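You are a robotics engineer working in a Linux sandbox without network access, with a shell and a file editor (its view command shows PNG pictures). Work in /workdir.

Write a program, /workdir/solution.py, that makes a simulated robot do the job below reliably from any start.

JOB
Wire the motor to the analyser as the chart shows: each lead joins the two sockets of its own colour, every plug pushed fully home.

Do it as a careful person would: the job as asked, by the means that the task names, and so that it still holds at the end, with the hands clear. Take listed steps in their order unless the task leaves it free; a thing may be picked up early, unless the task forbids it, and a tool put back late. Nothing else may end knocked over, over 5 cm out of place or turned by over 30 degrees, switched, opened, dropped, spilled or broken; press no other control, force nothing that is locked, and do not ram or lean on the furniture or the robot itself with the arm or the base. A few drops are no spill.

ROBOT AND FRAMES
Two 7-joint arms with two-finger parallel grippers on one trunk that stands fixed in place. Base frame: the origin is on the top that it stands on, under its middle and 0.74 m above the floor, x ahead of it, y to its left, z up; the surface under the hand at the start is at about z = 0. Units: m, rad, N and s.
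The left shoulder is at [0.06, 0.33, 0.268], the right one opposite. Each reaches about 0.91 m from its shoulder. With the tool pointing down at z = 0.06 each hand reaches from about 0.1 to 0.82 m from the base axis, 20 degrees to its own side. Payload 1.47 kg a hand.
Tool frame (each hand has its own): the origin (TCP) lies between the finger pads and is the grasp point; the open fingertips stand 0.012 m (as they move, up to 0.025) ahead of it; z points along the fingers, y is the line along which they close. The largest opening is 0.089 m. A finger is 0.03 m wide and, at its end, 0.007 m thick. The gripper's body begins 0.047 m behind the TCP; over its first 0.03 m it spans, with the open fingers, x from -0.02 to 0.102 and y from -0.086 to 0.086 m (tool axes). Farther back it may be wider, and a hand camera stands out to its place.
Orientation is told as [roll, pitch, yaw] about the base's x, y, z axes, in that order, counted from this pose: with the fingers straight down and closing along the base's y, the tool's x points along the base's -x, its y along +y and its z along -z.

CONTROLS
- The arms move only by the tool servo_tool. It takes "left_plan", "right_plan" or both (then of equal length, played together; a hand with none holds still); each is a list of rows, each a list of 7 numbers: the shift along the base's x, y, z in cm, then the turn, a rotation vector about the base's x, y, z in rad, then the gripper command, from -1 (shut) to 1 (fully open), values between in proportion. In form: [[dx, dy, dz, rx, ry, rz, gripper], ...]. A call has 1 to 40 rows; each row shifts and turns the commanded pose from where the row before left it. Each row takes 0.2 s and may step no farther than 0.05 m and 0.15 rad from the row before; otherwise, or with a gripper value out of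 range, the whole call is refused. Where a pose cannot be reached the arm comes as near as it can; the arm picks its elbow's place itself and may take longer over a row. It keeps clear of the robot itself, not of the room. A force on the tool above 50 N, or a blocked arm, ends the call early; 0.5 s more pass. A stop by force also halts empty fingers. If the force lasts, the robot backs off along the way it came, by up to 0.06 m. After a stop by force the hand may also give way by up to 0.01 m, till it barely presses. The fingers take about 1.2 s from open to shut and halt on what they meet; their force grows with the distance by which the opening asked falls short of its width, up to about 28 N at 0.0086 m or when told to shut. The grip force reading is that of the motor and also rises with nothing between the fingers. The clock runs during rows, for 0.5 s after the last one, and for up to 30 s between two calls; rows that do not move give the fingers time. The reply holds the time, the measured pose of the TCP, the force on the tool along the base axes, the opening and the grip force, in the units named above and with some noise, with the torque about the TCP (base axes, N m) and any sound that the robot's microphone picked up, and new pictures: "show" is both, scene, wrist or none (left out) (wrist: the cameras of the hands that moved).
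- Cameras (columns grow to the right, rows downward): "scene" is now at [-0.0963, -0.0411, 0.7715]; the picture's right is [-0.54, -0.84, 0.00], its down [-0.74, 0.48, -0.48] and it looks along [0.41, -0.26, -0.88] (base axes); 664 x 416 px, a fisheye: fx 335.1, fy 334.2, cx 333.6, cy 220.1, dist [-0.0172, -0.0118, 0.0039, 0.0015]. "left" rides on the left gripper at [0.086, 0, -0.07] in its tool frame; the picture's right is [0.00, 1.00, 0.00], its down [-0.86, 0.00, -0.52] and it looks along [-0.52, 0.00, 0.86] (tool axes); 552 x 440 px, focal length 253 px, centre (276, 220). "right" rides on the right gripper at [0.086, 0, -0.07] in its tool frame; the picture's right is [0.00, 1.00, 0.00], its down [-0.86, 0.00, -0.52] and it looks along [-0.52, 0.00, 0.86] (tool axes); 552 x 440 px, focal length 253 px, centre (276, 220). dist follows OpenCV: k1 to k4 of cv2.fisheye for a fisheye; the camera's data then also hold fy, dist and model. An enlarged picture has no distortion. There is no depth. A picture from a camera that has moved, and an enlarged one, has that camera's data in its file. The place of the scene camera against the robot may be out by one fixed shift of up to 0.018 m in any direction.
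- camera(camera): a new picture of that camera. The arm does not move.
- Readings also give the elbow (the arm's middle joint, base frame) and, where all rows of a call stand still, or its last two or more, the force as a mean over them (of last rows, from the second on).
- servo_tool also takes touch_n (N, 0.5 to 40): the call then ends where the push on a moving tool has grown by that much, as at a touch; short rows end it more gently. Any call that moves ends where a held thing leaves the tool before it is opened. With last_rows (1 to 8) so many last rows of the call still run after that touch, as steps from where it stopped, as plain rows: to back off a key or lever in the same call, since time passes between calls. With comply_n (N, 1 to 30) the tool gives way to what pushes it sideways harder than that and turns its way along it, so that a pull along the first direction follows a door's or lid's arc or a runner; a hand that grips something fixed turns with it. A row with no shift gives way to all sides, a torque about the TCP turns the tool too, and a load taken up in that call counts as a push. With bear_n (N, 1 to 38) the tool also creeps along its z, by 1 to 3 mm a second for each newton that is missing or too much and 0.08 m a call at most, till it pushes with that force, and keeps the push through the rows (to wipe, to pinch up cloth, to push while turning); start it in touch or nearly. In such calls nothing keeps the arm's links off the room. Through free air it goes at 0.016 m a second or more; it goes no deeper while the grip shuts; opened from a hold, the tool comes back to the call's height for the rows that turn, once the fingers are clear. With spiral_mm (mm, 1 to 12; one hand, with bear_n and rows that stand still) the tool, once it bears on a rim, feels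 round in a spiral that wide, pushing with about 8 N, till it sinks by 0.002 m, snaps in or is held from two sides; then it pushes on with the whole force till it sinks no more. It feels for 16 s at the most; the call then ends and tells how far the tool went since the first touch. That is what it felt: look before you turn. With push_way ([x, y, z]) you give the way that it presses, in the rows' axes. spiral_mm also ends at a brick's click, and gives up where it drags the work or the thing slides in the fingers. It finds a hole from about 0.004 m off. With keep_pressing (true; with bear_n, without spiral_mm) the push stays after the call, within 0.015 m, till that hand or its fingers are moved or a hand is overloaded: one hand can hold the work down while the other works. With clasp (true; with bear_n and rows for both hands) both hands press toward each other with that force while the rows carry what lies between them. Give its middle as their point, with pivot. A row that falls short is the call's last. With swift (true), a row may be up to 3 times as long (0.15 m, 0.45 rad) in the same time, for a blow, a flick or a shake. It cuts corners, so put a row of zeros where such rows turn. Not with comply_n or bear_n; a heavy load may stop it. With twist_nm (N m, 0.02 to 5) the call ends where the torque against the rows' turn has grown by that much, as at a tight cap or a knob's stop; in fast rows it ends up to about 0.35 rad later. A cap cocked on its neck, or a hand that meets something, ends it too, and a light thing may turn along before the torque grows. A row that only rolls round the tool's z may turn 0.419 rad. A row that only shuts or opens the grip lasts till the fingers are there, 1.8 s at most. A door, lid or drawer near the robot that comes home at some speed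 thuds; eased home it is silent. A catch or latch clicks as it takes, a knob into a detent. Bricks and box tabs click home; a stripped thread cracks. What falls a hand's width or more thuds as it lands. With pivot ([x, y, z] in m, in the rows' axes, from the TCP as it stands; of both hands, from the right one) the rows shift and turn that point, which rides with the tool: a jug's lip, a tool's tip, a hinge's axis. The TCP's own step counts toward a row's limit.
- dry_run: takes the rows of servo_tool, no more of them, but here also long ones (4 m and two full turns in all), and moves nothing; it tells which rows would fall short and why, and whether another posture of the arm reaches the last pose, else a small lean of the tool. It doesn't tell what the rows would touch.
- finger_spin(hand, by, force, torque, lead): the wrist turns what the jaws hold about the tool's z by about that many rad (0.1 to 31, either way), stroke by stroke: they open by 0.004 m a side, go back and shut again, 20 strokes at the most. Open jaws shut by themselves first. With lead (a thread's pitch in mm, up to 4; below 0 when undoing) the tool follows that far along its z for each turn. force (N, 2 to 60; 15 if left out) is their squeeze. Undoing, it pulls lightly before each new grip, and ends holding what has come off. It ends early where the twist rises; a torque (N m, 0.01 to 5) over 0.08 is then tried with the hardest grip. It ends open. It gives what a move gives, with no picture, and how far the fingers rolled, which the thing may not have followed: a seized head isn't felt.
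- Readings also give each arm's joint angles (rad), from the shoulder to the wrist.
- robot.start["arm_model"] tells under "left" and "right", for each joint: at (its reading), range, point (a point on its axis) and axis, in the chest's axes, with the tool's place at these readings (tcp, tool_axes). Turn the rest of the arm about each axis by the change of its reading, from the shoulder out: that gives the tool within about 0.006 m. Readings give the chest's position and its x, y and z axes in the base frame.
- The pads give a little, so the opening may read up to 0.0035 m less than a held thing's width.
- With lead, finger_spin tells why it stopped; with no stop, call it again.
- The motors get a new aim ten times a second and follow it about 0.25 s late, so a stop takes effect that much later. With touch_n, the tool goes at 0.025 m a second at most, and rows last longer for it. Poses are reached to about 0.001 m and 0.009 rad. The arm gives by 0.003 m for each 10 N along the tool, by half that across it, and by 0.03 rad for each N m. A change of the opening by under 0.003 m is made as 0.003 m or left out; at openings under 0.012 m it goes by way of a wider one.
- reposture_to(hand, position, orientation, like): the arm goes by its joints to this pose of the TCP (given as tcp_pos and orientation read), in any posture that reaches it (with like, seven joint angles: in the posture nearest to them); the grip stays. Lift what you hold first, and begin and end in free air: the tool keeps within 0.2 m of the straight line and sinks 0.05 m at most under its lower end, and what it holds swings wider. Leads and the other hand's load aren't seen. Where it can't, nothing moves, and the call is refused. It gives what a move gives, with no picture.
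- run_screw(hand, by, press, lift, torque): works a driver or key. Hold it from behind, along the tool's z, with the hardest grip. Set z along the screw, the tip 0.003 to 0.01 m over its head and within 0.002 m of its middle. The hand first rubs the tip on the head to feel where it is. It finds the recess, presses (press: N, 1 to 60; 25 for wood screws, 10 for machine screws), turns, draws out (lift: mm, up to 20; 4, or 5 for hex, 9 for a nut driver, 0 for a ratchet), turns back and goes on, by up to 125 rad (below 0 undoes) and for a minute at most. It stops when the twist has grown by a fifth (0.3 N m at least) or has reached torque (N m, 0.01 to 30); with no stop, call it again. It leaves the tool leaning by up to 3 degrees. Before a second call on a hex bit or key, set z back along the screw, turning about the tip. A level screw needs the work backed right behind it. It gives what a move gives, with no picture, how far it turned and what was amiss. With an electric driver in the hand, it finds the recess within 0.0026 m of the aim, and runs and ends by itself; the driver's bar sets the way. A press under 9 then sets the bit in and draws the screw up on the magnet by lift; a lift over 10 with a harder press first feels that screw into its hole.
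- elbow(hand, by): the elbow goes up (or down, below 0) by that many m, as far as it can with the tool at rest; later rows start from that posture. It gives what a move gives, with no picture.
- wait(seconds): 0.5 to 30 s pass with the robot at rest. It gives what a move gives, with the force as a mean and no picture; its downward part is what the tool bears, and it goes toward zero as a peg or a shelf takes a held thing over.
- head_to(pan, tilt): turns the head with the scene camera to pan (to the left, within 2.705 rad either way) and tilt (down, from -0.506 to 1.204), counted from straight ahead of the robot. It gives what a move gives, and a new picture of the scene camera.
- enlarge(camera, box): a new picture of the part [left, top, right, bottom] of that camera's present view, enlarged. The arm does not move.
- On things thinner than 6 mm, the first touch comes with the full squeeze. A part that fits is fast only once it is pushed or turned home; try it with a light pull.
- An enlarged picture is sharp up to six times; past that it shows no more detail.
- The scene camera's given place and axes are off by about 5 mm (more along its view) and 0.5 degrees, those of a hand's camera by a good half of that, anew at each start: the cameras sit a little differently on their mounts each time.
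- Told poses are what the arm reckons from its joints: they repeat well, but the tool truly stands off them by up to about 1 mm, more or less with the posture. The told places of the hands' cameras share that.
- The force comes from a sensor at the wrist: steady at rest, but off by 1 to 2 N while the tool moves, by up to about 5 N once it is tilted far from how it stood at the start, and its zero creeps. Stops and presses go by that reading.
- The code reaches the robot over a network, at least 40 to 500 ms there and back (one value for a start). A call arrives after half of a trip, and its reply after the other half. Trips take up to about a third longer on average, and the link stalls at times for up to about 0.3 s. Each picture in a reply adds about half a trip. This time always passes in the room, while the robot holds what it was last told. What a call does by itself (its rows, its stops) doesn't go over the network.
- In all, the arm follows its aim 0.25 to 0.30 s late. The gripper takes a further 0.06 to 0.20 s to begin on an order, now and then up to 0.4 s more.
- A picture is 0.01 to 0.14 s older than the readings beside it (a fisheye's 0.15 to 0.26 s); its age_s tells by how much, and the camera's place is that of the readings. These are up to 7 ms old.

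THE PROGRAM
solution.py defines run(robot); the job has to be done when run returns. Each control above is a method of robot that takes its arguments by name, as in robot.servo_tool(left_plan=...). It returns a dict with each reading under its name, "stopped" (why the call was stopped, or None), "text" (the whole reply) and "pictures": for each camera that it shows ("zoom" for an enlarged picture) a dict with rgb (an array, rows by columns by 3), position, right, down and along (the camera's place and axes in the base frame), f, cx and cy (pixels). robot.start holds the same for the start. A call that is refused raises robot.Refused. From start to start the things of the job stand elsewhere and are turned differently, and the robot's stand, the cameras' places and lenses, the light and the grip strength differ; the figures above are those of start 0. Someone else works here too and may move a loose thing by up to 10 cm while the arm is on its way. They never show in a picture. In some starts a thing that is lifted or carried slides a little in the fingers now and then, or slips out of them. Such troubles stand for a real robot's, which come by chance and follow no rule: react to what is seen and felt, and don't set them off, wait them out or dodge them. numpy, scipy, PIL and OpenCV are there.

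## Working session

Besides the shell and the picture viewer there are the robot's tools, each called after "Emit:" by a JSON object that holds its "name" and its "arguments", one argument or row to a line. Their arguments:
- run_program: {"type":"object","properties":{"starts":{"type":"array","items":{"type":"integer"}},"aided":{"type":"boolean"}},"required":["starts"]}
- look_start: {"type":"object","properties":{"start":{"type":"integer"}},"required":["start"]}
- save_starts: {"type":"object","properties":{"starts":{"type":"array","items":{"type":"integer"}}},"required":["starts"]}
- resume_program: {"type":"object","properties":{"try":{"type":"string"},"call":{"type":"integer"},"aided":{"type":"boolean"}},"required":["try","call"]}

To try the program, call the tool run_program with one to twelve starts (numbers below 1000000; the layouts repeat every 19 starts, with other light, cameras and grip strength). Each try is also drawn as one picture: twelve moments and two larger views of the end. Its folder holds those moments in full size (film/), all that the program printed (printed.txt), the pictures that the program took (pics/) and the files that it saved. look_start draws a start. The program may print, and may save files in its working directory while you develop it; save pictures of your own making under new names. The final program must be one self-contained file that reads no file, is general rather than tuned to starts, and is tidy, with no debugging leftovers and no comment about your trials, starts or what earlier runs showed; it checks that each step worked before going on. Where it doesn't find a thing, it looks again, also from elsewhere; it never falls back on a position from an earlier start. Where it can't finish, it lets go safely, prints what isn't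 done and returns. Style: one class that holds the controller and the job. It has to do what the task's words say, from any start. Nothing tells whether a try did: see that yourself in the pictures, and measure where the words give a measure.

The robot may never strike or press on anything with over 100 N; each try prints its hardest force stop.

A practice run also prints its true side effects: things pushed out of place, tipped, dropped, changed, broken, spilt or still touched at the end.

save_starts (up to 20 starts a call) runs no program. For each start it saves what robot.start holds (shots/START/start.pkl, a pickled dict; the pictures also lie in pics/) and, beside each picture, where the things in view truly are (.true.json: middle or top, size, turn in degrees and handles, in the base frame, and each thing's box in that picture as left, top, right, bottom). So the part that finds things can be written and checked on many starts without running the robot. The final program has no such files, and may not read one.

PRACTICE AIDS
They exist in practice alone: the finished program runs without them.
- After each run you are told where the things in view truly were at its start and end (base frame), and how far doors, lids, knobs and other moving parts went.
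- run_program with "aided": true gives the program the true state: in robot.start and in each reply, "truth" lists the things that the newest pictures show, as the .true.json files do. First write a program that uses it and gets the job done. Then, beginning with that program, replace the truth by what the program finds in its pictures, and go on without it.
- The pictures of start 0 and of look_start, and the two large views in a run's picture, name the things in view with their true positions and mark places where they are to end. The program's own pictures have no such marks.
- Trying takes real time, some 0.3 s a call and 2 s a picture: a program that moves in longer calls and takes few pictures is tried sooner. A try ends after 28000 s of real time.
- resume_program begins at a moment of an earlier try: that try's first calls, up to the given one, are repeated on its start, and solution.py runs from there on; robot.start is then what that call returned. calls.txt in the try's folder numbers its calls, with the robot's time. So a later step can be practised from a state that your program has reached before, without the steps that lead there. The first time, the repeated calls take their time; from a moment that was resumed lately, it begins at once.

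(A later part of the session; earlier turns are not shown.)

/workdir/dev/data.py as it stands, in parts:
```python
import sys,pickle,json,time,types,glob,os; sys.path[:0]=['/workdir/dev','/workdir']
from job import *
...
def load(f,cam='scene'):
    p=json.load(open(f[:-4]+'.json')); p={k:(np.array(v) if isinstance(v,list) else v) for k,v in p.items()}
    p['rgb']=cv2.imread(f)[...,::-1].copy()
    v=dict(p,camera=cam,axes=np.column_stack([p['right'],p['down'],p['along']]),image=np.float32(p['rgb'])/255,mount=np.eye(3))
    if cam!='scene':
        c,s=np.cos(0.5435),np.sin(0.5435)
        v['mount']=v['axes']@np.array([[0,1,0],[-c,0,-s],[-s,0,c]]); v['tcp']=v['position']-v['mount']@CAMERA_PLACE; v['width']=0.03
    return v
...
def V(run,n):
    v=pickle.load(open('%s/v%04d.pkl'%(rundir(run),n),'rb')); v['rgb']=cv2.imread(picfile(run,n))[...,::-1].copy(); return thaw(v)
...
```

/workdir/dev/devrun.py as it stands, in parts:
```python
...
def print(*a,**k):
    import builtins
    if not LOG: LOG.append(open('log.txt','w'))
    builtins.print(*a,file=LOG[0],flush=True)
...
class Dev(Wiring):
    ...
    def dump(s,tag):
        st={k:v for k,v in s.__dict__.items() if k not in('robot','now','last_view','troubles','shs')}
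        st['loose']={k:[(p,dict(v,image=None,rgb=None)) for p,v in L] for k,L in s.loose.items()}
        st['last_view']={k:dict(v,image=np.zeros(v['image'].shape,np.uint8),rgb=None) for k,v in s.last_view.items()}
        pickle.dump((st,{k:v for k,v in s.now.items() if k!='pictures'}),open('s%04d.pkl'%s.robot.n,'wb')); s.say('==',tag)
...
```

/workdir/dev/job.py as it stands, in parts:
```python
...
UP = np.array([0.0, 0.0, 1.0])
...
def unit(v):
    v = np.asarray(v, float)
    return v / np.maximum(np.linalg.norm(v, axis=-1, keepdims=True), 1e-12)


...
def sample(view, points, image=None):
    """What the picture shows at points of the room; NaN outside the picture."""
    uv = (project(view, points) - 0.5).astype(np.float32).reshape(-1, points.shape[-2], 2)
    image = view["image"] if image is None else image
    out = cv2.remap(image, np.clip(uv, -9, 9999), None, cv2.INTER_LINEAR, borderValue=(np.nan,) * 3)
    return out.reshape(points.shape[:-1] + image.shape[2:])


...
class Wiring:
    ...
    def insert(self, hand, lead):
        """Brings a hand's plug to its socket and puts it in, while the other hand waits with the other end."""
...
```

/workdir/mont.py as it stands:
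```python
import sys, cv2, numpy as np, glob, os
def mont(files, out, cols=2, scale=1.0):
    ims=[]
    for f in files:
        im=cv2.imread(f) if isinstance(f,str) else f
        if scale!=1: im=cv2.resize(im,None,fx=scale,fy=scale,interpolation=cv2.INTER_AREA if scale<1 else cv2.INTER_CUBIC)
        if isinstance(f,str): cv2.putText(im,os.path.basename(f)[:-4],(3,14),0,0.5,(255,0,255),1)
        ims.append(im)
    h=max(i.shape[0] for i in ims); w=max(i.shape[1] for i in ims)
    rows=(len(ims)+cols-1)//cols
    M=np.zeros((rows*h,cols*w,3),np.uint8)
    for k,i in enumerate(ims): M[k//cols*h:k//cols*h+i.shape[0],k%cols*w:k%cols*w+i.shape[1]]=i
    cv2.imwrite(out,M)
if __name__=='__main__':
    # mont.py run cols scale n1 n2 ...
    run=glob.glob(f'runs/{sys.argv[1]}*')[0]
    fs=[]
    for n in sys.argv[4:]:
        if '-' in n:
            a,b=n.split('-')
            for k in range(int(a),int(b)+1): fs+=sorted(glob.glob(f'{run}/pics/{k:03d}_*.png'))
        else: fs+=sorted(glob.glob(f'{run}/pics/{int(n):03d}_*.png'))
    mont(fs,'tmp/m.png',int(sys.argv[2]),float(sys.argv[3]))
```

View /workdir/tmp/m.png

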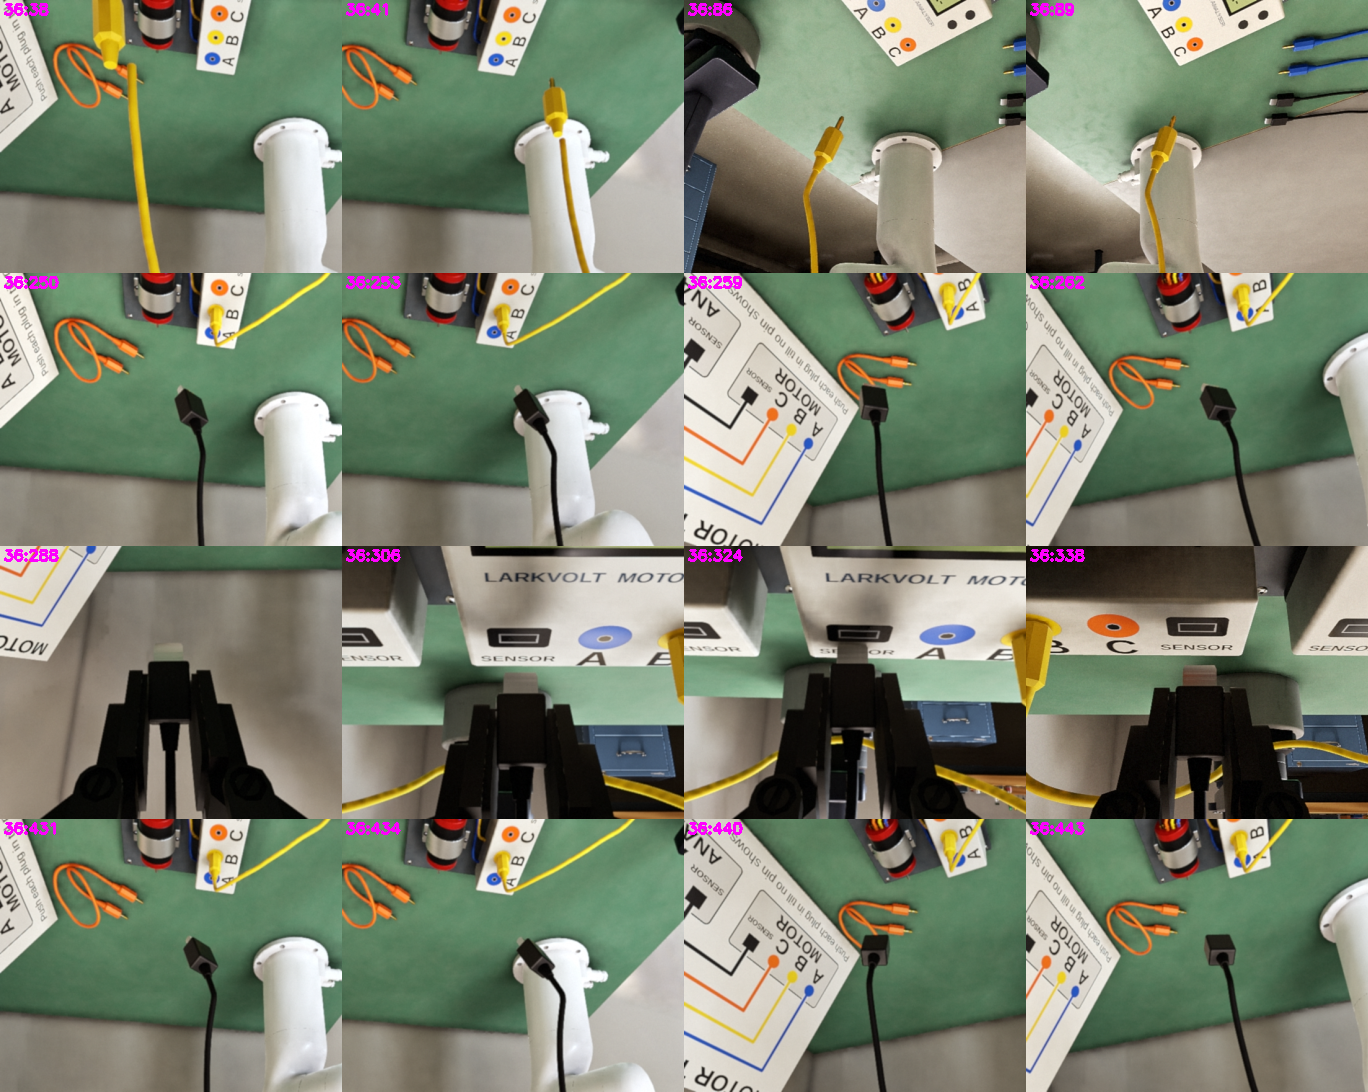

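```bash
cd /workdir; cat > tmp/t24.py <<'E'
import sys; sys.path.insert(0,'/workdir/dev')
from data import *
D=[]
for d in sorted(glob.glob('/workdir/runs/0*'))[-45:]:
    run=os.path.basename(d)
    for f in sorted(glob.glob(d+'/v*.pkl')):
        v=pickle.load(open(f,'rb'))
        if v['camera']=='scene' or not v.get('truth') or not 0.01<v.get('width',1)<0.0185: continue
        T=[t for t in v['truth'] if 'plug' in t['name'] and np.linalg.norm(t['centre']-v['tcp'])<0.04 and t['tilt']<6]
        if not T or not 0.4<-v['mount'][2,0]<0.75: continue
        D.append((run,v['n'],T[0]['name'].split()[0].replace('sensor','black'),np.array(T[0]['centre'])))
pickle.dump(D,open('tmp/inhand.pkl','wb'))
from collections import Counter
print(Counter((r,l) for r,n,l,c in D))
E
python3 tmp/t24.py
```

```text
Counter({('023_start38', 'blue'): 21, ('023_start39', 'black'): 17, ('022_start13', 'black'): 16, ('023_start51', 'black'): 16, ('024_start39', 'blue'): 16, ('024_start51', 'blue'): 14, ('022_start1', 'black'): 13, ('023_start38', 'orange'): 13, ('024_start51', 'orange'): 12, ('024_start51', 'black'): 11, ('022_start13', 'yellow'): 10, ('023_start51', 'yellow'): 10, ('024_start39', 'yellow'): 10, ('036_start41', 'yellow'): 9, ('036_start41', 'black'): 9, ('023_start39', 'orange'): 8, ('023_start51', 'blue'): 8, ('024_start38', 'orange'): 8, ('024_start38', 'black'): 8, ('023_start39', 'blue'): 7, ('024_start38', 'yellow'): 7, ('026_start40', 'black'): 7, ('024_start51', 'yellow'): 6, ('026_start38', 'orange'): 6, ('026_start39', 'yellow'): 6, ('026_start40', 'orange'): 6, ('026_start40', 'yellow'): 6, ('016_start13', 'blue'): 5, ('022_start0', 'blue'): 5, ('022_start13', 'blue'): 5, ('022_start13', 'orange'): 5, ('023_start38', 'black'): 5, ('023_start39', 'yellow'): 5, ('026_start38',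 'black'): 5, ('016_start13', 'orange'): 4, ('016_start13', 'yellow'): 4, ('024_start38', 'blue'): 4, ('024_start39', 'black'): 4, ('026_start39', 'black'): 4, ('026_start41', 'black'): 4, ('022_start1', 'blue'): 3, ('024_start39', 'orange'): 3, ('026_start39', 'orange'): 3, ('026_start41', 'blue'): 3, ('026_start41', 'orange'): 3, ('028_start39', 'black'): 2, ('029_start39', 'black'): 2, ('031_start39', 'black'): 2, ('023_start38', 'yellow'): 1, ('030_start39', 'black'): 1, ('033_start41', 'black'): 1, ('034_start41', 'black'): 1})
```

```bash
cd /workdir; cat > tmp/t25.py <<'E'
import sys; sys.path.insert(0,'/workdir/dev')
from data import *
D=pickle.load(open('tmp/inhand.pkl','rb'))
D=[d for d in D if d[2]=='black']
S=[]
for run,n,lead,c in D[::2]:
    try: v=V(run,n)
    except Exception: continue
    sh=c-0.0125*UP; y=v['mount'][:,1]; x=unit(np.cross(y,-UP))
    s,t=np.meshgrid(np.arange(-0.03,0.022,0.00025),np.arange(-0.014,0.014,0.00025),indexing='ij')
    P=sh+0.006*x-s[...,None]*UP+t[...,None]*y
    im=np.nan_to_num(sample(v,P))**0.7; im=np.uint8(np.clip(im,0,1)*255)[...,::-1].copy()
    im[120,:12]=(0,0,255); im[120,-12:]=(0,0,255); cv2.putText(im,run[1:3]+'.'+run[9:]+':%d'%n,(1,10),0,0.35,(255,0,255),1); S.append(im)
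mont(S,'tmp/m.png',13,1); print(len(S))
E
python3 tmp/t25.py
```

```text
64
```

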